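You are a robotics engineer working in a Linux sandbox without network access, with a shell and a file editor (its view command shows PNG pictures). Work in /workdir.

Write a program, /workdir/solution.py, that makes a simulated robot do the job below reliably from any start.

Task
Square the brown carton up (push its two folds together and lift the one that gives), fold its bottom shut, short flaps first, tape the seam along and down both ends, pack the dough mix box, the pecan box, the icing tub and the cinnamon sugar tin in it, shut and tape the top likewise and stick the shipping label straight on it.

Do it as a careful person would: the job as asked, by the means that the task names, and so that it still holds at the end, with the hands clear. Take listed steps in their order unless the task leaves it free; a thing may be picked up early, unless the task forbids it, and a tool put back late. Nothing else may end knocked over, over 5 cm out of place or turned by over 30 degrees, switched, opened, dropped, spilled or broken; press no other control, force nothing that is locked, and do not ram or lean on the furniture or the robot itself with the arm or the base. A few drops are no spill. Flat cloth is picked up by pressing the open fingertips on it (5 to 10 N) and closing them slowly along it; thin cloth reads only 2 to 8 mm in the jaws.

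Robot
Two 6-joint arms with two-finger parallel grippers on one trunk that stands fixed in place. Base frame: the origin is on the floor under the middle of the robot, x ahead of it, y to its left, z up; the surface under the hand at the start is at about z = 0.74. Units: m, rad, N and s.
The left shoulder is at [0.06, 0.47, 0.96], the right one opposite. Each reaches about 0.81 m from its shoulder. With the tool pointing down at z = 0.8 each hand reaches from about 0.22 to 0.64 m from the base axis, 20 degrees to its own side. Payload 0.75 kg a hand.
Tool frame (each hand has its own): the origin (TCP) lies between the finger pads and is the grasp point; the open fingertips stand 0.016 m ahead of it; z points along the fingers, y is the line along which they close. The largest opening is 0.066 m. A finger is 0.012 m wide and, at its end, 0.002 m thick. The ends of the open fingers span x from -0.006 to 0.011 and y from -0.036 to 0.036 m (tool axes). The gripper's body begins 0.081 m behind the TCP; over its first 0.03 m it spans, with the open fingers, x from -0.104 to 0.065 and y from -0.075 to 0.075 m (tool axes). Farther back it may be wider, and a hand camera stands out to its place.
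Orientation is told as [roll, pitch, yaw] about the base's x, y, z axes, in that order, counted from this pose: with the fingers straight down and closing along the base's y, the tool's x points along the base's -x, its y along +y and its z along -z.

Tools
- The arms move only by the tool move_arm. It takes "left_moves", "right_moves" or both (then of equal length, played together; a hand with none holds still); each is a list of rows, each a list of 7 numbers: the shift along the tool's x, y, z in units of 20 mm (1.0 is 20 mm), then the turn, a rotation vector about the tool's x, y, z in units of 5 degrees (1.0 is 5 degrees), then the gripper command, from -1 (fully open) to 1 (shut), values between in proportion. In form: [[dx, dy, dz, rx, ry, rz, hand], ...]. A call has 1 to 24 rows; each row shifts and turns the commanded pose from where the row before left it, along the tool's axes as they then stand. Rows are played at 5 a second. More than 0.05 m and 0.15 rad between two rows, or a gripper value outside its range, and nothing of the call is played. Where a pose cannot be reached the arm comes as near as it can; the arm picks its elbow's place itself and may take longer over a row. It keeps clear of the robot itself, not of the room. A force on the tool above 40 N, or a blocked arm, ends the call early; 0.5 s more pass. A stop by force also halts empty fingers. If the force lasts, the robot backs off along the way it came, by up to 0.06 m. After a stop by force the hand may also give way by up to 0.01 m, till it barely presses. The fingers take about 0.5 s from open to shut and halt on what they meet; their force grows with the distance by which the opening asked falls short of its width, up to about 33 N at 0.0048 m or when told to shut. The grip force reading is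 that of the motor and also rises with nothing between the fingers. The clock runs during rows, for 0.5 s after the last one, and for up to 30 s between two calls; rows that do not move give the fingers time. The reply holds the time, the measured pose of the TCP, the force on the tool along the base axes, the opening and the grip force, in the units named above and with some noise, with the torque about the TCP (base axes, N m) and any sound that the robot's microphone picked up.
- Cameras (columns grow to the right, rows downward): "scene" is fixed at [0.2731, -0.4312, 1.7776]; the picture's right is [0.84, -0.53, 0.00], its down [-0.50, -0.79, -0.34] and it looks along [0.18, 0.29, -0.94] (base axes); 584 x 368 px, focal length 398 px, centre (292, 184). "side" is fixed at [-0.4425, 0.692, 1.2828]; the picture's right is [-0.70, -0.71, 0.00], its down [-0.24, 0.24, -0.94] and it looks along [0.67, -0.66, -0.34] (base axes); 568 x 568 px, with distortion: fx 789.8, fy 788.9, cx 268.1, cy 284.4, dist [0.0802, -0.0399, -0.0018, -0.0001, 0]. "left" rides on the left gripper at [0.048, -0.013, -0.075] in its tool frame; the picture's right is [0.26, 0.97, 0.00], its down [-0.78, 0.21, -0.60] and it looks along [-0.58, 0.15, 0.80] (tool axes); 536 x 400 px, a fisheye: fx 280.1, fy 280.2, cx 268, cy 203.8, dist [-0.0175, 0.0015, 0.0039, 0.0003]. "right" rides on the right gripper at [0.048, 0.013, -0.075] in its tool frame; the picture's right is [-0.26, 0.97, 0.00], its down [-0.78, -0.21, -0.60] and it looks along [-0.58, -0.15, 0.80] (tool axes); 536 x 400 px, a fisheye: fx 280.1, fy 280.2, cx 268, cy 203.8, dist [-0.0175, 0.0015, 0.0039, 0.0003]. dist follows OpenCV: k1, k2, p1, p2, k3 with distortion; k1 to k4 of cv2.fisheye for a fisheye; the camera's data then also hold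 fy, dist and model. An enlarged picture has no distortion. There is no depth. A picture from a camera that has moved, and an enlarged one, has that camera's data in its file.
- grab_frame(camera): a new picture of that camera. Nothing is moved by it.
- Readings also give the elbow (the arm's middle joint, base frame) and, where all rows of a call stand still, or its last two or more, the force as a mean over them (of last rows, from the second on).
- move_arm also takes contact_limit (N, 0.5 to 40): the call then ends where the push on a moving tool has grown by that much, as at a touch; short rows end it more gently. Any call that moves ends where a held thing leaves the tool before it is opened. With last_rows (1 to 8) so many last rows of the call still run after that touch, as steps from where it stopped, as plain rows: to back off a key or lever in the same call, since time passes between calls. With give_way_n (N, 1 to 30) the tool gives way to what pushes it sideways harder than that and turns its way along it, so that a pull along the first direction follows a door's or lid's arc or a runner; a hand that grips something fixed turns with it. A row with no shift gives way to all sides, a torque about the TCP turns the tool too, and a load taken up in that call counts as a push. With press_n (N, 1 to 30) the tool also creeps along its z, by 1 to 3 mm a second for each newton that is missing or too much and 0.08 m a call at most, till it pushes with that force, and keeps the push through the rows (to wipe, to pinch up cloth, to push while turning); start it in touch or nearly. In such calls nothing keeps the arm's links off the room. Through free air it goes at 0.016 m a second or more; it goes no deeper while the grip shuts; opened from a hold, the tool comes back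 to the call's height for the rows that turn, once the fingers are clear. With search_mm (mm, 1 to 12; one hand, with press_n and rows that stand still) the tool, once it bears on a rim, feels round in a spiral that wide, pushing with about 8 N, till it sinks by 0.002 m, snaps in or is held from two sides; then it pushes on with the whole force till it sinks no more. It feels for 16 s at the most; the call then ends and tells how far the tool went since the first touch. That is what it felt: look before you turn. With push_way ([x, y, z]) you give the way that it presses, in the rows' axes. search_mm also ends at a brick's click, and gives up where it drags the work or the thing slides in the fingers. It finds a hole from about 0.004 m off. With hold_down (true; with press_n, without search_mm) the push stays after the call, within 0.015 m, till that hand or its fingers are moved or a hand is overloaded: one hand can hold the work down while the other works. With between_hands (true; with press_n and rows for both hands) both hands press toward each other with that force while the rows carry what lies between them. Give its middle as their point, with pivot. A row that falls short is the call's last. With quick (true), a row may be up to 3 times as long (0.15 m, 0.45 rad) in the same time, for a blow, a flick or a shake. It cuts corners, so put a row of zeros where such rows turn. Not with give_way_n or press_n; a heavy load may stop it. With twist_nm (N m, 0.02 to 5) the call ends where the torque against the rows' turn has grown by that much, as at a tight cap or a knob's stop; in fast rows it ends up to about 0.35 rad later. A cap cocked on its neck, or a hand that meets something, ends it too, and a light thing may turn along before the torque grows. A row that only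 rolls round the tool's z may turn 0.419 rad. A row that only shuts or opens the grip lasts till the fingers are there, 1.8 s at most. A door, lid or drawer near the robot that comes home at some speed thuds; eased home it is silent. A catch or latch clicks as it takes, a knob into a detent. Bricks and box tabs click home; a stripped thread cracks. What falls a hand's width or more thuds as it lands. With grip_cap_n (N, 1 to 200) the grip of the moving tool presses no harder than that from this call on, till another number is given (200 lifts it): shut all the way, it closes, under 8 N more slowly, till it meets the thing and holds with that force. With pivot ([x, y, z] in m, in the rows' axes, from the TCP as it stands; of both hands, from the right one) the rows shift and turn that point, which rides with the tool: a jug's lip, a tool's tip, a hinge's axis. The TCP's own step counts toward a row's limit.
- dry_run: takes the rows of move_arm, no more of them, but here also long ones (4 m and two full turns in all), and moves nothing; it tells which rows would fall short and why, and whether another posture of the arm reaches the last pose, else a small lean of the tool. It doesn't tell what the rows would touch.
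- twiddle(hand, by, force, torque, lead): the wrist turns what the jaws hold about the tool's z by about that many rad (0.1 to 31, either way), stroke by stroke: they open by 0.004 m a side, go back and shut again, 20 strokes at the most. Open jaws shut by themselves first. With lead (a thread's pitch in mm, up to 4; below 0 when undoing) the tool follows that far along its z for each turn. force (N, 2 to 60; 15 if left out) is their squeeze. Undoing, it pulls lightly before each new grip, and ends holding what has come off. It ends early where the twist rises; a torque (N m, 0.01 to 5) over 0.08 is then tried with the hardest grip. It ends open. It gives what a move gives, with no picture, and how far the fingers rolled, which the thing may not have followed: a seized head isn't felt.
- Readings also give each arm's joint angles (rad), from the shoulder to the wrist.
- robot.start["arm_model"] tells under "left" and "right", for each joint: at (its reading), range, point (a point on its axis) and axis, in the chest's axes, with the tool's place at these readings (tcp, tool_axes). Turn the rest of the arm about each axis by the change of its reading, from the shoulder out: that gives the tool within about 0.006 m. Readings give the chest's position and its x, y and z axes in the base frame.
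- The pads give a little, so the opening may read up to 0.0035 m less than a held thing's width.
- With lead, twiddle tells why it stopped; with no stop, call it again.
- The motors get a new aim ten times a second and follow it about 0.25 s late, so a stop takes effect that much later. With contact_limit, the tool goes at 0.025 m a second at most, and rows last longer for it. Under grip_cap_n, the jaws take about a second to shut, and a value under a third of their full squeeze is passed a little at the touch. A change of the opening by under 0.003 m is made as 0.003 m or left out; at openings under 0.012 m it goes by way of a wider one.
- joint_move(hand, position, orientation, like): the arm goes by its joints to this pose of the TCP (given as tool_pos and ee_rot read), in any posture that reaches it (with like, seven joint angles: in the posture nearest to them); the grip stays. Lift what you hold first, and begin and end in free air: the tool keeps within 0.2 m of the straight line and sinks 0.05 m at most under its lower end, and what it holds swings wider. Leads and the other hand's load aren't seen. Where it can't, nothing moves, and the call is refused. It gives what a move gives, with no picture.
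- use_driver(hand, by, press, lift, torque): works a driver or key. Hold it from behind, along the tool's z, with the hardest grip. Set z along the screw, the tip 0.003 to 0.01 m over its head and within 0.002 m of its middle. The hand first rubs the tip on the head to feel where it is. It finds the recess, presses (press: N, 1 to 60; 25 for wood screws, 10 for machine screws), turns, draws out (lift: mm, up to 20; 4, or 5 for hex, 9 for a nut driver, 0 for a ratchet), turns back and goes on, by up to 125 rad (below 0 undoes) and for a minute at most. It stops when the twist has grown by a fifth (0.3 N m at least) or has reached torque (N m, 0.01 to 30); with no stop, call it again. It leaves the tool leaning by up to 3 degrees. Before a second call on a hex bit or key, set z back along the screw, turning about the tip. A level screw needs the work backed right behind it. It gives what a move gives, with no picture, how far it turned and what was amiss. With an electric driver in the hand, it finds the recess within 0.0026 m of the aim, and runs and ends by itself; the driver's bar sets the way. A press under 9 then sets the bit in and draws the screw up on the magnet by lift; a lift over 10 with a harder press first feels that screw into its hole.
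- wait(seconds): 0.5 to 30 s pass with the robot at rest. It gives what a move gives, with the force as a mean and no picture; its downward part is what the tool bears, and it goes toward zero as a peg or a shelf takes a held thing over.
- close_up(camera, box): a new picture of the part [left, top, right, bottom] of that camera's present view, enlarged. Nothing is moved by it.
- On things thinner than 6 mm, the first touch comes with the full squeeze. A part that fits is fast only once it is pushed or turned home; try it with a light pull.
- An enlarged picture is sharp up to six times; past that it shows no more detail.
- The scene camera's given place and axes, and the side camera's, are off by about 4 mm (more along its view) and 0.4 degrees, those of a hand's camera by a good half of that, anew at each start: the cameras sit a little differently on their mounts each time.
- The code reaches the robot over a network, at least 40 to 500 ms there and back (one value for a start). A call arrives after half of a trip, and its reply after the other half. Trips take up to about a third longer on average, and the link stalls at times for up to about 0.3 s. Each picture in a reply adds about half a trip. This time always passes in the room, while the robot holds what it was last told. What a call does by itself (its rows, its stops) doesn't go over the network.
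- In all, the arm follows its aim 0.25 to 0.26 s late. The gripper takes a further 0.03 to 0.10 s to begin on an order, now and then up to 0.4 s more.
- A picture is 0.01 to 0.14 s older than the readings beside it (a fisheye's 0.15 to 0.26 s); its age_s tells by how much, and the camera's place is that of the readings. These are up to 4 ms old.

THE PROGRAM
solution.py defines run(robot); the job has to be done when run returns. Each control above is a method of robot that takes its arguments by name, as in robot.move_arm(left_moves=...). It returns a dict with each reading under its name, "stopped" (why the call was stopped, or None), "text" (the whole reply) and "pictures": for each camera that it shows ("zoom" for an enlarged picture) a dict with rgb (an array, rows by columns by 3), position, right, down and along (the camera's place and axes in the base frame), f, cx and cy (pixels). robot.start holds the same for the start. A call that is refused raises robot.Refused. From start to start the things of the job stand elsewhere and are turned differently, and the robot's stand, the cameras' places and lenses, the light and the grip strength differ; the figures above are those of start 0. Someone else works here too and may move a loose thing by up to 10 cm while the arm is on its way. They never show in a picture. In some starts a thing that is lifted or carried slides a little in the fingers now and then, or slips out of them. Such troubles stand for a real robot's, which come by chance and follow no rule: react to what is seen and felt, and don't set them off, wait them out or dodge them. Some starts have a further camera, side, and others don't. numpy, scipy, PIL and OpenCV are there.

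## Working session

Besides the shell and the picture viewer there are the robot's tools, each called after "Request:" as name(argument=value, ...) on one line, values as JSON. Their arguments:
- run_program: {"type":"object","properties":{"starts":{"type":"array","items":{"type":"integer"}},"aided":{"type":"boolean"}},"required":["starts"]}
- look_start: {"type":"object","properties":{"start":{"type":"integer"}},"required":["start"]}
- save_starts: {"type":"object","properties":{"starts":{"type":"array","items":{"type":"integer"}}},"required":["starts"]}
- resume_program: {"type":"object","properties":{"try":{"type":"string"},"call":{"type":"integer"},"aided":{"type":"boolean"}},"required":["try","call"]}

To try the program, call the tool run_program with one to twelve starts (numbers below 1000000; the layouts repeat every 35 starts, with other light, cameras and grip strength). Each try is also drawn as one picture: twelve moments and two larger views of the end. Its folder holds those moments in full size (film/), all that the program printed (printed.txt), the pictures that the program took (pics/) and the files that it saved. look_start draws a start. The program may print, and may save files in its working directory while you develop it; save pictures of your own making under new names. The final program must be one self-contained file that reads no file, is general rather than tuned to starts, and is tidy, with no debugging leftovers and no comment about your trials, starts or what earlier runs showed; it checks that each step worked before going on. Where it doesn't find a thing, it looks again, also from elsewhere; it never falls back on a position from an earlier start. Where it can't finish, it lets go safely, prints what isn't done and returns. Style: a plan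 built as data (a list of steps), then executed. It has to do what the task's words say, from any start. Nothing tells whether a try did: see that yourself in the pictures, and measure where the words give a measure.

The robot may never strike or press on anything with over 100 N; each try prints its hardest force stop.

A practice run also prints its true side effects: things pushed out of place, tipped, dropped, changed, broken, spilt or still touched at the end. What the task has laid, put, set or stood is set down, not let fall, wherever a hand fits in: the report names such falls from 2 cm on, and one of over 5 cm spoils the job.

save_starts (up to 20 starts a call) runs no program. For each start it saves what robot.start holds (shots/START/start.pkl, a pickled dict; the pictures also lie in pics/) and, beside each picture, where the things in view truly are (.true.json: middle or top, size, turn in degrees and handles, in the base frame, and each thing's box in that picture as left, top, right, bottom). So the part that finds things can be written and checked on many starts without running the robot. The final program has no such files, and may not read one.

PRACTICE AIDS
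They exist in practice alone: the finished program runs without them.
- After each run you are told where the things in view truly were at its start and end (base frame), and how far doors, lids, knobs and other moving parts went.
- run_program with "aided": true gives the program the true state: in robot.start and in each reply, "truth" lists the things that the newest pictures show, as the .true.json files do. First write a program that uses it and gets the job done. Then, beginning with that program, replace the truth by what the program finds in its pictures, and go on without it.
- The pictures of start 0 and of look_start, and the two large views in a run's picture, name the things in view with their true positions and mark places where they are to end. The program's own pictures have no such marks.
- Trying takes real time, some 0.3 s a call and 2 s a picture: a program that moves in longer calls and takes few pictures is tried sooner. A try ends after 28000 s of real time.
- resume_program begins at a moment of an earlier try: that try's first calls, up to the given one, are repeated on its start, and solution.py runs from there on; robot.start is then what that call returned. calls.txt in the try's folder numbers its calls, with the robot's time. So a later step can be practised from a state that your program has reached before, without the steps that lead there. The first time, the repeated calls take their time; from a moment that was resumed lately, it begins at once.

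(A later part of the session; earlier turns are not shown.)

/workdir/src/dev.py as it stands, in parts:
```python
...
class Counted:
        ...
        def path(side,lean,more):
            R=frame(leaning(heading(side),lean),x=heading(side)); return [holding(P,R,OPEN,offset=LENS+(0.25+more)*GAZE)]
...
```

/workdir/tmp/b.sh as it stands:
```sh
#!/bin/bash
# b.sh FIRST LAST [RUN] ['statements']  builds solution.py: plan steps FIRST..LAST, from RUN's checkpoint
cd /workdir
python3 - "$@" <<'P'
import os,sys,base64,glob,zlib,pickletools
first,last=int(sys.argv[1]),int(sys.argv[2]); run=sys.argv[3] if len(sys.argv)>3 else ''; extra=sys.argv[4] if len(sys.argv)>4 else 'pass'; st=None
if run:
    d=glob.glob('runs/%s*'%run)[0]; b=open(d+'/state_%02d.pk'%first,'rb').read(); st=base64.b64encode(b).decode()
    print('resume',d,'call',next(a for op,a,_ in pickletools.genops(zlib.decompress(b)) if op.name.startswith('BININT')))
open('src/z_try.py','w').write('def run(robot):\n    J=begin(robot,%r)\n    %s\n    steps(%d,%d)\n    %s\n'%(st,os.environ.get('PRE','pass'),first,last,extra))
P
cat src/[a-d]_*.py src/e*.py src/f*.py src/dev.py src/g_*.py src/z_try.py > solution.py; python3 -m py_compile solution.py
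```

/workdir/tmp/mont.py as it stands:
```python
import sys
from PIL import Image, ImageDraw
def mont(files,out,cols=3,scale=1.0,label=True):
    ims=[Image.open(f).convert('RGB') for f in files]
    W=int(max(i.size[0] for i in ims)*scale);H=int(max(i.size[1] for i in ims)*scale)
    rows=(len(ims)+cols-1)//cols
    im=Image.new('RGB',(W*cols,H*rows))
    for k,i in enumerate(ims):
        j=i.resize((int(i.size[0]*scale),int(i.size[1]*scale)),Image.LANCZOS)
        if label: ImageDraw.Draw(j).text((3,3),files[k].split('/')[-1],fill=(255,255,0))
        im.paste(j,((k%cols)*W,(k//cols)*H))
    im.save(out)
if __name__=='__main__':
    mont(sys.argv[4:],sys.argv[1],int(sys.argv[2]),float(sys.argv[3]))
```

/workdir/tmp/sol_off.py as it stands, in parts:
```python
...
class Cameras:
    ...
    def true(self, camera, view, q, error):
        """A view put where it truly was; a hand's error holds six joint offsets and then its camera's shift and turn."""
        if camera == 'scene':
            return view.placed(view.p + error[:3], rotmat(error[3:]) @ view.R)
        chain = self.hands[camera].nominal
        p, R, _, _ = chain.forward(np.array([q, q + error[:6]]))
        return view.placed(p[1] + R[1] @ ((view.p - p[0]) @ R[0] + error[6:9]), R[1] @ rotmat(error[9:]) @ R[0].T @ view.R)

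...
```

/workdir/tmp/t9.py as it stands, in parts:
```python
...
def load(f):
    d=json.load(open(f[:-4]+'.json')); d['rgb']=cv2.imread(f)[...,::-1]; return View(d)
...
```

```bash
cd /workdir && cat src/dev.py tmp/off.py tmp/f.sh tmp/multi.sh tmp/sh2.sh; cat tmp/ed.py
```

```text
np.set_printoptions(precision=4, suppress=True, linewidth=200)
LOG=open('log.txt','a'); J=None; CAM='side'
def log(*a): print(*a,file=LOG,flush=True)
def truth(r,name):
    for t in r.get('truth',[]):
        if t['name']==name: return t
def brief(T):
    o=[]
    for t in T:
        n=t['name']
        if n=='brown carton': o.append('BOX%.0f,%.0f,%.0f/y%.0f/t%s'%(*np.array(t['centre'])*1000,t['yaw'],t['tilt']))
        elif 'now' in t and (abs(t['now'])>2.5 and 'back wall' not in n and 'right wall' not in n): o.append(''.join(w[0] if w!='back' else 'K' for w in n.split()[2:]).replace('f','F',1).replace('bF','b').replace('tF','t').replace('bf','b').replace('tf','t')+'%.0f'%t['now'])
        elif n in [g.name for g in GOODS] and isinstance(J.box,Carton) and t['centre'][0]>0.2: o.append('%s%.0f,%.0f,%.0f/%s'%(n[:3],*((np.array(t['centre'])-J.box.c)@J.box.R*1000),t['tilt']))
        elif n=='shipping label' and (len(J.left.load) and not J.left.weight or abs(t['centre'][2]-0.815)>0.002): o.append('LAB%.0f,%.0f,%.0f/y%.0f/t%s'%(*np.array(t['centre'])*1000,t['yaw'],t['tilt']))
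        elif n=='label feeder': o.append('FEED%.0f,%.0f/y%.0f'%(*np.array(t['centre'][:2])*1000,t['yaw']))
        elif "gun" in n and isinstance(J.box,Carton) and (t['tilt'] or len(J.right.load)): o.append('GUN%.0f,%.0f,%.0f/t%s'%(*((np.array(t['centre'])-J.box.c)@J.box.R*1000),t['tilt']))
    return ' '.join(sorted(o))
def short(o): return '('+','.join(short(x) if isinstance(x,tuple) else 'S%.0f,%.0f,%.0f'%(*(x.c-J.box.c)[:2]*1000,x.facing-J.box.facing) if isinstance(x,Sleeve) else '%g'%round(float(x),3) for x in o)+')'
def note(tag,*ways):
    log(tag,' | '.join('%s %s m%.2f'%(w.hand.name[0],short(w.option),w.merit) for w in ways))
def see(tag,cam='side',P=None,half=0.24):
    A=J.arms; T=[]
    if cam:
        if cam=='side' and not has_side(): cam='scene'
        V=VIEWS.get(cam) or VIEWS.setdefault(cam,look(cam)); P=vec(0.4,-0.17,0.92) if P is None else P
        h=half*V.f[0]/np.linalg.norm(P-V.p); c=V.project(P); H,W=V.rgb.shape[:2]; h=min(h,H/2-1); c=np.clip(c,h,vec(W,H)-h)
        T=A.robot.close_up(camera=cam,box=[float(x) for x in (*(c-h),*(c+h))]).get('truth',[])
    else: T=A.reply.get('truth',[])
    s=f"{tag} #{CALLS[0]} "
    for h in A.hands:
        t=str(np.round((h.p-h.goal.p)*1000).astype(int))
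        if h.side>0 and np.linalg.norm(h.p-PREV[0])<0.001: continue
        if h.side>0: PREV[0]=h.p
        if np.abs(h.q-PARK).max()>0.1: s+=f"|{h.name[0]} e{np.round((h.p-h.goal.p)*1000).astype(int)} F{np.round(h.force).astype(int)} w{h.width*1000:.1f} "
    b=brief(T).split(); new=[x for x in b if x not in LAST]; LAST[:]=b or LAST
    log(s,A.heard.replace('heard: ','*'),' '.join(new)); A.heard=''
FEEL=[]; PREV=[0]; VIEWS={}; CALLS=[0]; LAST=[]
TRUE={}
class Counted:
    def __init__(s,r): s.r=r; s.start=r.start; s.Refused=r.Refused
    def __getattr__(s,n):
        def f(**k):
            try: r=getattr(s.r,n)(**k)
            except s.Refused as e:
                if n=='joint_move': log('  REFUSED',str(e)[:230],np.round(np.array(k['like'])[JOINTS]/DEG).astype(int),'from',np.round((J.left if k['hand']=='left' else J.right).q/DEG).astype(int))
                raise
            CALLS[0]+=1
            TRUE.update({t['name']:dict(t,call=CALLS[0]) for t in r.get('truth',[])}); return r
        return f
import pickle,io,zlib,base64,traceback
def freeze(o):
    class P(pickle.Pickler):
        def persistent_id(s,x):
            if isinstance(x,Counted): return 'ROBOT'
            if isinstance(x,type) and globals().get(x.__name__) is x and x is not Rotation: return x.__name__
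    f=io.BytesIO(); P(f).dump(o); return zlib.compress(f.getvalue(),3)
def thaw(b,robot=None):
    class U(pickle.Unpickler):
        def persistent_load(s,n): return robot if n=='ROBOT' else globals()[n]
    return U(io.BytesIO(zlib.decompress(b))).load()
def keep(tag,views,x,*rest):
    log('  ',tag,np.round(x,3),np.round(rest,2),'|',' '.join(w for w in brief([t for t in TRUE.values() if t['call']>CALLS[0]-25]).split() if w[:3] in ('BOX','LAB') or w[:2] in ('lw','Ft','Kt','Fb','Kb') and w[2:]!='90'))
    bare=[copy.copy(v) for v in views]
    for v in bare: v.masks=None
    open('view_%04d_%s.pk'%(CALLS[0],tag),'wb').write(freeze(dict(views=bare,x=x,true={n:t for n,t in TRUE.items() if t['call']>CALLS[0]-25},box=J.box)))
def checkpoint(k):
    E=J.eyes; shots=vars(E).pop('shots',None)
    if shots: dump('cal',errors=E.cameras.errors,shots=shots); showcal(E)
    E.cameras.scene.rgb=E.cameras.scene.rgb*0; r=J.arms.reply; J.arms.reply=None
    open('state_%02d.pk'%k,'wb').write(freeze((CALLS[0],J))); J.arms.reply=r
def begin(robot,state=None):
    global J
    if state: CALLS[0],J=thaw(base64.b64decode(state),Counted(robot)); J.arms.reply=robot.start; [vars(J).setdefault(k,v) for k,v in dict(held={}).items()]; vars(J.arms).setdefault('refused',[]); vars(J.eyes).setdefault('labelled',False); J.room.setdefault('mast',[Block((-0.2, 0, 1.3), (0.11, 0.11, 1), drum=True)])
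    else: J=Job(Counted(robot))
    return J
ATT=[4]
def failed(e):
    print(CALLS[0],e)
    tb=traceback.extract_tb(e.__traceback__)[1:]
    log('UNF #%d'%CALLS[0],str(e).replace('a move was stopped: stopped in ','')[:90],'@',' '.join('%s:%d'%(f.name,f.lineno) for f in tb)); see('failed')
def steps(first,last):
    for k in range(first,min(last+1,len(PLAN))):
        name,*actions=PLAN[k]; log('==',k,name,'#%d'%CALLS[0])
        if J.carry_out(actions): log('GAVE UP',name); ATTEMPTS>1 and J.carry_out(PLAN[-1][1:]); return
        checkpoint(k+1)
def resync(robot,calls):
    J.arms.take(robot.start); CALLS[0]=calls
    for h in J.arms.hands: h.halted()
def why(A,hand,make,options,touch=(),ignore=(),width=0.0,gap=0.02):
    out=[]
    for o in options:
        P=make(*o[1:]); w=np.maximum(width,[0.033*(1-p.grip) for p in P])
        for fl in (0,1):
            q,room=hand.chain.inverse(np.array([p.p for p in P]),np.array([p.R for p in P]),fl)
            g=A.gaps(hand,q,w,touch,ignore); j=np.abs(np.diff(q,axis=0)).max(initial=0)
            names=[n for n in A.room if n not in ignore and A.gaps(hand,q,w,touch,[m for m in A.room if m!=n]).min()<0.003]
            sc=min((room.min()-0.07)/0.2,(np.abs(q[:,4]).min()-0.2)/0.2,g.min()/gap,(1-j)*3)
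            out.append((sc,'%s fl%d room %.2f@%d q5 %.0f@%d jump %.2f gap %.0f@%d %s q%s'%(o[1:],fl,room.min(),room.argmin(),np.abs(q[:,4]).min()/DEG,np.abs(q[:,4]).argmin(),j,g.min()*1000,g.argmin(),names,np.round(q[room.argmin()]/DEG).astype(int))))
    for s in sorted(out,reverse=True)[:4]: log('   ',s[1])
_choose=Mover.choose
def choose(A,hand,make,options,**k):
    try: return _choose(A,hand,make,options,**k)
    except Unfinished: why(A,hand,make,options,**k); raise
Mover.choose=choose
def look(c): return View(J.arms.robot.grab_frame(camera=c)['pictures'][c])
def has_side():
    if 'side' not in VIEWS:
        try: VIEWS['side']=look('side')
        except J.arms.robot.Refused: VIEWS['side']=None
    return VIEWS['side'] is not None
def gun_rel(tag):
    h=J.right; see(tag,P=h.p,half=0.2); r=J.arms.robot.grab_frame(camera='right'); g=truth(r,'red tape gun')
    if g: log('   gun',g['yaw'],g['tilt'],'in tool',np.round((np.array(g['centre'])-h.p)@h.R*1000),'slant',round(np.arccos(-h.R[2,2])/DEG),'w',h.width)
def tell(tag,cam=None,half=0.13):
    A=J.arms; h=J.right; B=J.box; P=h.p+h.R@h.point
    T=A.reply.get('truth',[])
    if cam:
        V=VIEWS.get(cam) or VIEWS.setdefault(cam,look(cam)); c=V.project(P+0.03*UP); k=half*V.f[0]/np.linalg.norm(P-V.p); H,W=V.rgb.shape[:2]; c=np.clip(c,k,vec(W,H)-k)
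        T=A.robot.close_up(camera=cam,box=[float(x) for x in (*(c-k),*(c+k))]).get('truth',[])
    b=brief(T).split(); new=[x for x in b if x not in LAST]; LAST[:]=b or LAST
    log('%s #%d vuz%s lag%s w%.1f'%(tag,CALLS[0],np.round((P-B.c)@B.R*1000).astype(int),np.round(h.lag()@B.R*1000).astype(int),h.width*1000),A.heard.replace('heard: ','*'),' '.join(new)); A.heard=''

import pickle
def dump(name,**k):
    def plain(o):
        if isinstance(o,View): return dict(vars(o),VIEW=1)
        if isinstance(o,(list,tuple)): return [plain(x) for x in o]
        if isinstance(o,dict): return {a:plain(b) for a,b in o.items()}
        return o
    pickle.dump(plain(k),open(name+'.pkl','wb'))
def showcal(E):
    log(' cal',*['%s %s'%(n[0],np.round(e[:6]/DEG,1)) for n,e in E.cameras.errors.items() if n!='scene'],'edge %.3f'%E.edge)
def unplain(o):
    if isinstance(o,dict) and 'VIEW' in o: V=View.__new__(View); vars(V).update(o); return V
    if isinstance(o,list): return [unplain(x) for x in o]
    if isinstance(o,dict): return {a:unplain(b) for a,b in o.items()}
    return o
FINE=[]
_play=Arms.play
def fine_play(A,paths,**o):
    if not any(a<=CALLS[0]<b for a,b,_ in FINE): return _play(A,paths,**o)
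    n=FINE[0][2]
    for k in range(0,len(next(iter(paths.values()))),n):
        r=_play(A,{h:P[k:k+n] for h,P in paths.items()},**o); PREV[0]=0; see(' ',None); gives()
        if r: log(r[:90]); return r
Arms.play=fine_play
def walls():
    B=J.box; E=J.eyes; E.park(*J.arms.hands)
    for h in J.arms.hands:
        out=h.side*B.u; P=B.c+out*HALF_LONG-0.03*UP
        def path(side,lean,more):
            R=frame(leaning(heading(side),lean),x=heading(side)); return [holding(P,R,OPEN,offset=LENS+(0.25+more)*GAZE)]
        b=bearing(out)
        try: J.arms.enter(J.arms.choose(h,path,choices((b,b-25,b+25,b-45,b+45),(70,55,40),(0,0.05,-0.05)),gap=0.03)); J.arms.robot.grab_frame(camera=h.name)
        except Unfinished as e: log('no view',h.name)
def gives():
    A=J.arms; s=''
    for h in A.hands:
        p,R=h.nominal.forward(h.q)[:2]; qa=h.nominal.nearest(h.aim_p,h.aim_R,h.q)[0]
        s+=' %s d%.0f r%.1f dq%s push%.0f'%(h.name[0],np.linalg.norm(h.aim_p-p)*1000,np.linalg.norm(rotvec(R.T@h.aim_R))/DEG,np.round((qa-h.q)/DEG,1),np.linalg.norm(h.goal.push))
    log(s)
def inhand(tag):
    h=J.right; r=J.arms.robot.grab_frame(camera='right'); g=truth(r,'red tape gun')
    if g: log(' inhand',tag,'#%d'%CALLS[0],np.round((np.array(g['centre'])-h.p)@h.R*1000),'g in tool',np.round(-UP@h.R,2),'w%.1f'%(h.width*1000),'y%.0f t%.0f'%(g['yaw'],g['tilt']))
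def watch_gun():
    _j=Arms.jump; _p=Arms.play; n=[0]
    def j(A,h,q):
        r=_j(A,h,q)
        if h.side<0 and h.weight: inhand('jump')
        return r
    def p(A,paths,**o):
        r=_p(A,paths,**o); n[0]+=1
        if J.right in paths and J.right.weight and (n[0]%9==0 or J.right.p[2]>1.15 or 'grip_cap_n' in o): inhand('play')
        return r
    Arms.jump=j; Arms.play=p
# offline kinematic run over layouts:  [S='[..]'] [V=1] python3 tmp/off.py 'statements'   (J has the layout's inventory)
import sys,pickle,os,time
os.chdir('/workdir/tmp'); open('log.txt','w').close()
exec(open(os.environ.get('SOL','../solution.py')).read())
VERB=int(os.environ.get('V',0)); OUT=[]
def log(*a):
    if VERB: print(*a)
    elif a and str(a[0]).startswith('   ') and os.environ.get('WHY'): OUT.append('\n'+' '.join(map(str,a)))
def see(*a,**k): pass
tell=see
if os.environ.get("GOAL"): log=lambda *a: OUT.append(" ".join(map(str,a))) if "goal" in str(a[0]) else None
def note(tag,*ways): OUT.append(tag+' '+','.join('%s%.1f'%(short(w.option),w.merit) for w in ways))
APART=[9,'']
def put(h,pose,q):
    h.goal,h.goal_q,h.p,h.R,h.q=pose,q,pose.p,pose.R,q; h.width=max(0,(1-pose.grip)*0.033)
def play(A,paths,**o):
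    A.heard+=' rip'
    for k in range(len(next(iter(paths.values())))):
        for h,P in paths.items():
            q,room=h.chain.nearest(P[k].p,P[k].R,h.q)
            if room<0.02 or abs(q[4])<0.12 or np.abs(q-h.q).max()>0.7: OUT.append('!%s room%.2f q%s'%(h.name[0],room,np.round(q/DEG).astype(int)))
            put(h,P[k],q)
        (a,ra),(b,rb)=(balls(h,h.q,h.width) for h in A.hands)
        d=(np.linalg.norm(a[:,None]-b,axis=-1)-ra[:,None]-rb).min()
        if d<APART[0]: APART[:]=d,' '.join('%s:%d'%(f.name,f.lineno) for f in traceback.extract_stack()[2:5])
def jump(A,h,q):
    p,R,_,_=h.chain.forward(q); put(h,Pose(p,R,h.goal.grip),q); return True
def feel(A,h,w,m,*a,**k):
    A.go(h,h.goal.but(w*m*0.42)); return m*0.42
_rip=Job.go
Arms.play=play; Arms.jump=jump; Arms.take=lambda A,r:None; Arms.wait=lambda *a:None; Arms.feel=feel
class Rb:
    start=pickle.load(open('../shots/24/start.pkl','rb'))
    def wait(**k): pass
Cameras.look=lambda *a,**k:None
def watch(E,point,radius,free):
    E.park(*free)
    for h in free: E.peek(h,point,0.46,h.side*vec(130,115,145))
Eyes.watch=watch; Job.check_grip=lambda *a:None
def carton(E,free,*priors): E.watch(priors[0].middle(),0.3,free); return copy.copy(priors[0])
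Eyes.carton=carton; Eyes.taped=lambda *a:True; Eyes.label=lambda E,e,f,d:(e,f)
def find(E,thing,*a,**k): return E.note(thing,*E.places[thing.name])
Eyes.find=find
def squared():
    J.unfold(); J.box.angle=92; J.park(*J.arms.hands); J.room['carton']=J.box.walls(); OUT.clear(); APART[:]=9,''
def stood(h=0.937,a=(0,0,0,0),d=(0,0,0)): J.model(Carton(vec(*J.place,h)+(*d[:2],0),FACING+d[2],a))
INV=pickle.load(open('inv.pkl','rb'))
for s in eval(os.environ.get('S','range(35)')):
    OUT.clear(); APART[:]=9,''; t=time.time(); J=Job(Rb); E=J.eyes; E.places=dict(INV[s]); E.edge=max(E.places.pop('edge'),E.places['carton'][0][0]-0.21)
    E.places.setdefault('tape gun',None); E.places['tape gun']=E.places['tape gun'] or (vec(0.5,-0.7,TABLE),0)
    E.furnish(); J.park(*J.arms.hands)
    for th in (FLAT,GUN,FEEDER,*GOODS): E.find(th)
    foot,facing=E.places['carton']; J.box=Sleeve(foot+0.085*heading(facing+90),facing,2); J.place=max(0.39,J.box.c[0]-0.08),-0.175
    if not os.environ.get('GOODS'):
        for g in GOODS: E.note(g,g.waiting,60)
    try: exec(sys.argv[1])
    except Unfinished as e: OUT.append('UNF '+str(e))
    print(s,' '.join(OUT)[:int(os.environ.get('W',300))],'|%.0f %s %.0fs'%(APART[0]*1000,APART[1],time.time()-t))
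#!/bin/bash
# f.sh RUN : mishaps with the stage they fell in
cd /workdir; for d in runs/$1_*; do echo "#### $d"; awk '/^== /{s=$0} /UNF|GAVE|MOVED/{if(s!=p)print s; p=s; print}' $d/log.txt | sed 's/  */ /g; s/\[ /[/g' | cut -c1-${W:-170} | head -${N:-12}; grep -A14 Traceback $d/printed.txt | tail -4; done
#!/bin/bash
# multi.sh RUN [from-step] : logs of all starts of a run, from a step on (mishaps of earlier steps are kept)
cd /workdir; date +%T
for d in runs/$1_*; do echo "#### $d"; awk -v f=${2:-0} '/^== /{on=($2>=f)} on||/UNF|GAVE|failed/' $d/log.txt | sed 's/  */ /g; s/\[ /[/g' | cut -c1-${W:-170} | grep -v "${X:-^$}" | tail -${N:-60}; grep -A12 Traceback $d/printed.txt | tail -5; done
#!/bin/bash
cd /workdir; rm -f tmp/a.png; d=${5:-$(ls -dt runs/* | head -1)}; date +%T; sed 's/  */ /g; s/\[ /[/g' $d/log.txt | cut -c1-220 | tail -${N:-70}
[ "$2" -gt 0 ] && python3 tmp/mont.py tmp/a.png $3 $4 $(ls $d/pics/*$1.png | tail -$2); true
def sub(p,*pairs):
    p='/workdir/src/'+p; s=open(p).read()
    for a,b in zip(pairs[::2],pairs[1::2]):
        assert a in s,(p,a)
        s=s.replace(a,b)
    open(p,'w').write(s)
def between(p,a,b,new):
    p='/workdir/src/'+p; s=open(p).read(); i=s.index(a); j=s.index(b,i) if b else len(s)
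    open(p,'w').write(s[:i]+new+s[j:])
```

```bash
cd /workdir && tmp/b.sh 0 23 && cp solution.py tmp/sol_off.py && SOL=sol_off.py python3 tmp/off.py '
J.floor={J.left:0,J.right:0}
B=J.box; f=E.places["label feeder"]; g=E.places["tape gun"]
OUT.append("c%s f%.0f edge%.3f feed%s gun%s F0=%.0f clear%.0f"%(np.round(B.c[:2],3),B.facing,E.edge,np.round(f[0][:2],2),np.round(g[0][:2],2),J.firmest(B,0),1000*J.clearance(B.walls())))
' 2>&1 | cut -c1-110
```

```text
0 c[ 0.46  -0.235] f0 edge0.250 feed[0.59 0.01] gun[ 0.48 -0.67] F0=16 clear65 |9000  0s
1 c[ 0.374 -0.141] f-2 edge0.220 feed[0.54 0.05] gun[ 0.44 -0.56] F0=24 clear18 |9000  0s
2 c[ 0.46  -0.185] f0 edge0.270 feed[0.59 0.06] gun[ 0.48 -0.61] F0=17 clear65 |9000  0s
3 c[ 0.457 -0.083] f1 edge0.260 feed[0.58 0.19] gun[ 0.48 -0.46] F0=20 clear37 |9000  0s
4 c[ 0.435 -0.012] f-1 edge0.270 feed[0.6  0.28] gun[ 0.49 -0.44] F0=23 clear79 |9000  0s
5 c[ 0.501 -0.125] f-12 edge0.280 feed[0.6  0.16] gun[ 0.5  -0.56] F0=12 clear69 |9000  0s
6 c[ 0.41  -0.035] f0 edge0.230 feed[0.54 0.21] gun[ 0.43 -0.46] F0=25 clear65 |9000  0s
7 c[ 0.516 -0.155] f-11 edge0.290 feed[0.58 0.18] gun[ 0.48 -0.58] F0=12 clear89 |9000  0s
8 c[ 0.467 -0.194] f-14 edge0.255 feed[0.62 0.09] gun[ 0.47 -0.59] F0=12 clear17 |9000  0s
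9 c[ 0.472 -0.148] f5 edge0.300 feed[0.64 0.18] gun[ 0.56 -0.5 ] F0=20 clear19 |9000  0s
10 c[ 0.45 -0.2 ] f-36 edge0.220 feed[0.57 0.04] gun[ 0.43 -0.67] F0=9 clear79 |9000  0s
11 c[ 0.41  -0.135] f0 edge0.205 feed[0.54 0.11] gun[ 0.43 -0.56] F0=22 clear65 |9000  0s
12 c[ 0.453 -0.168] f-15 edge0.221 feed[0.54 0.11] gun[ 0.47 -0.61] F0=13 clear55 |9000  0s
13 c[ 0.442 -0.15 ] f13 edge0.280 feed[0.62 0.12] gun[ 0.51 -0.52] F0=23 clear14 |9000  0s
14 c[ 0.376 -0.228] f17 edge0.215 feed[0.55 0.06] gun[ 0.48 -0.6 ] F0=31 clear42 |9000  0s
15 c[ 0.41  -0.185] f0 edge0.220 feed[0.54 0.06] gun[ 0.44 -0.6 ] F0=21 clear65 |9000  0s
16 c[ 0.431 -0.074] f9 edge0.250 feed[0.63 0.17] gun[ 0.46 -0.55] F0=25 clear46 |9000  0s
17 c[ 0.46  -0.085] f0 edge0.270 feed[0.59 0.16] gun[ 0.48 -0.51] F0=20 clear65 |9000  0s
18 c[ 0.449 -0.265] f-5 edge0.280 feed[ 0.6  -0.01] gun[ 0.51 -0.68] F0=14 clear39 |9000  0s
19 c[ 0.482 -0.159] f-7 edge0.315 feed[0.67 0.11] gun[ 0.52 -0.56] F0=14 clear34 |9000  0s
20 c[ 0.431 -0.182] f5 edge0.228 feed[0.58 0.04] gun[ 0.42 -0.56] F0=23 clear24 |9000  0s
21 c[ 0.373 -0.06 ] f11 edge0.230 feed[0.55 0.24] gun[ 0.42 -0.49] F0=31 clear65 |9000  0s
22 c[ 0.421 -0.211] f22 edge0.270 feed[0.6  0.07] gun[ 0.51 -0.64] F0=23 clear75 |9000  0s
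23 c[ 0.448 -0.158] f-25 edge0.215 feed[0.57 0.12] gun[ 0.42 -0.58] F0=11 clear33 |9000  0s
24 c[ 0.382 -0.01 ] f-2 edge0.215 feed[0.55 0.17] gun[ 0.47 -0.49] F0=28 clear9 |9000  0s
25 c[ 0.404 -0.153] f-13 edge0.205 feed[0.54 0.1 ] gun[ 0.44 -0.57] F0=16 clear22 |9000  0s
26 c[ 0.466 -0.108] f-8 edge0.244 feed[0.54 0.21] gun[ 0.42 -0.52] F0=15 clear47 |9000  0s
27 c[ 0.51  -0.035] f0 edge0.315 feed[0.64 0.21] gun[ 0.53 -0.45] F0=17 clear65 |9000  0s
28 c[ 0.431 -0.168] f-10 edge0.210 feed[0.56 0.12] gun[ 0.47 -0.58] F0=15 clear23 |9000  0s
29 c[ 0.473 -0.179] f-6 edge0.285 feed[0.57 0.13] gun[ 0.53 -0.58] F0=14 clear26 |9000  0s
30 c[ 0.503 -0.199] f19 edge0.375 feed[0.67 0.08] gun[ 0.58 -0.65] F0=17 clear64 |9000  0s
31 c[ 0.495 -0.218] f22 edge0.317 feed[0.61 0.02] gun[ 0.51 -0.61] F0=17 clear17 |9000  0s
32 c[ 0.357 -0.199] f5 edge0.200 feed[0.58 0.03] gun[ 0.42 -0.62] F0=31 clear56 |9000  0s
33 c[ 0.449 -0.127] f1 edge0.265 feed[0.59 0.11] gun[ 0.47 -0.55] F0=20 clear54 |9000  0s
34 c[ 0.46  -0.224] f5 edge0.285 feed[0.6 0.1] gun[ 0.54 -0.66] F0=20 clear105 |9000  0s
```

```bash
cd /workdir && python3 tmp/mont.py tmp/a.png 4 0.7 $(for s in 10 23 18 0 5 7 8 12; do ls shots/$s/pics/*scene.png | head -1; done) && echo ok
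```

```text
ok
```

View /workdir/tmp/a.png

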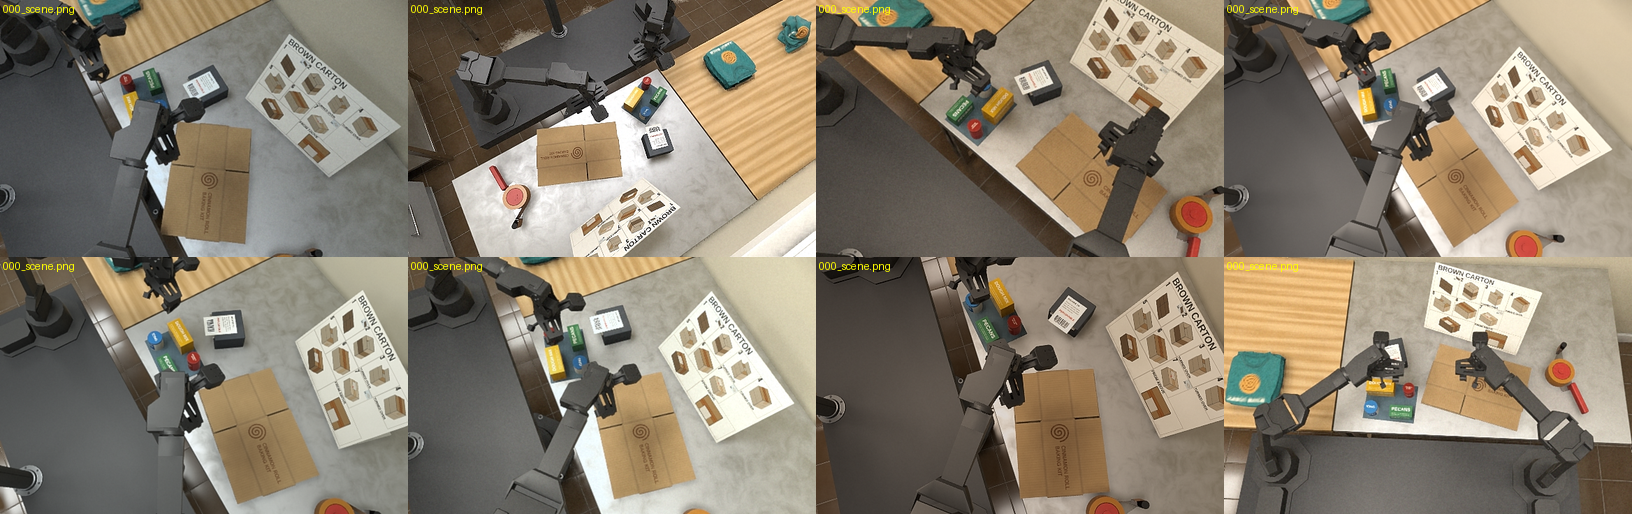

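```bash
cd /workdir && cat tmp/dump.py | head -20; python3 - <<'P'
import sys; sys.path.insert(0,'tmp')
import json,glob,numpy as np
for s in (10,23,18,0,5,8,30):
    T={}
    for f in glob.glob('shots/%d/pics/*.true.json'%s):
        d=json.load(open(f)); d=d if isinstance(d,list) else d.get('things',d)
        for t in d: T[t['name']]=t
    if s==10: print(list(T))
    for n,t in T.items():
        if any(k in n for k in ('board','tray','mat','dough','pecan','icing','cinn')): print(s,n,t.get('centre',t.get('top')),t.get('size'),t.get('yaw'))
P
```

```text
import json,glob,pickle,sys
def things(s):
    T={}
    for f in glob.glob(f'shots/{s}/pics/*.true.json'):
        for t in json.load(open(f))['things']:
            T[t['name']]=t
    return T
if __name__=='__main__':
    for s in [1,2]:
        for k,t in things(s).items():
            t=dict(t); t.pop('box',None); print(t)
        print()
    for s in range(35):
        T=things(s)
        d=pickle.load(open(f'shots/{s}/start.pkl','rb'))
        o=f'{s} '
        for n in ['brown carton','tape gun','label feeder','packing board']:
            if n in T: o+=f"{n[:6]} {T[n]['centre']} {T[n]['yaw']} | "
        print(o, T['brown carton']['size'] if 'brown carton' in T else None, list(d['pictures'].keys()))
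['dough mix box', 'brown carton inside', 'pecan box', 'icing tub', 'cinnamon sugar tin', 'shipping label', 'brown carton front bottom flap', 'brown carton back bottom flap', 'brown carton left bottom flap', 'packing board', 'brown carton right bottom flap', 'brown carton back wall', 'brown carton left wall', 'brown carton right wall', 'brown carton left top flap', 'brown carton front top flap']
10 dough mix box [0.293, 0.089, 0.779] [0.11, 0.052, 0.068] 82.0
10 pecan box [0.402, 0.164, 0.771] [0.09, 0.046, 0.052] 82.0
10 icing tub [0.376, 0.047, 0.774] [0.054, 0.054, 0.058] 79.0
10 cinnamon sugar tin [0.315, 0.201, 0.78] [0.046, 0.046, 0.07] 79.0
10 packing board [0.346, 0.122, 0.742] [0.21, 0.16, 0.005] 79.0
23 dough mix box [0.321, 0.147, 0.779] [0.11, 0.052, 0.068] 115.0
23 pecan box [0.371, 0.269, 0.771] [0.09, 0.046, 0.052] 115.0
23 icing tub [0.414, 0.157, 0.774] [0.054, 0.054, 0.058] 112.0
23 cinnamon sugar tin [0.278, 0.254, 0.78] [0.046, 0.046, 0.07] 112.0
23 packing board [0.348, 0.204, 0.742] [0.21, 0.16, 0.005] 112.0
18 dough mix box [0.433, 0.041, 0.779] [0.11, 0.052, 0.068] -176.0
18 pecan box [0.336, 0.131, 0.771] [0.09, 0.046, 0.052] -176.0
18 icing tub [0.456, 0.131, 0.774] [0.054, 0.054, 0.058] -179.0
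18 cinnamon sugar tin [0.318, 0.039, 0.78] [0.046, 0.046, 0.07] -179.0
18 packing board [0.389, 0.086, 0.742] [0.21, 0.16, 0.005] -179.0
0 dough mix box [0.326, 0.091, 0.779] [0.11, 0.052, 0.068] 71.0
0 pecan box [0.447, 0.145, 0.771] [0.09, 0.046, 0.052] 71.0
0 icing tub [0.4, 0.034, 0.774] [0.054, 0.054, 0.058] 68.0
0 cinnamon sugar tin [0.369, 0.198, 0.78] [0.046, 0.046, 0.07] 68.0
0 packing board [0.385, 0.114, 0.742] [0.21, 0.16, 0.005] 68.0
5 dough mix box [0.433, 0.224, 0.779] [0.11, 0.052, 0.068] -92.0
5 pecan box [0.334, 0.137, 0.771] [0.09, 0.046, 0.052] -92.0
5 icing tub [0.346, 0.256, 0.774] [0.054, 0.054, 0.058] -95.0
5 cinnamon sugar tin [0.423, 0.109, 0.78] [0.046, 0.046, 0.07] -95.0
5 packing board [0.384, 0.185, 0.742] [0.21, 0.16, 0.005] -95.0
8 dough mix box [0.404, 0.221, 0.779] [0.11, 0.052, 0.068] -79.0
8 pecan box [0.325, 0.114, 0.771] [0.09, 0.046, 0.052] -79.0
8 icing tub [0.311, 0.234, 0.774] [0.054, 0.054, 0.058] -82.0
8 cinnamon sugar tin [0.419, 0.107, 0.78] [0.046, 0.046, 0.07] -82.0
8 packing board [0.364, 0.172, 0.742] [0.21, 0.16, 0.005] -82.0
30 dough mix box [0.53, 0.149, 0.779] [0.11, 0.052, 0.068] -88.0
30 pecan box [0.436, 0.056, 0.771] [0.09, 0.046, 0.052] -88.0
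30 icing tub [0.441, 0.176, 0.774] [0.054, 0.054, 0.058] -91.0
30 cinnamon sugar tin [0.528, 0.034, 0.78] [0.046, 0.046, 0.07] -91.0
```

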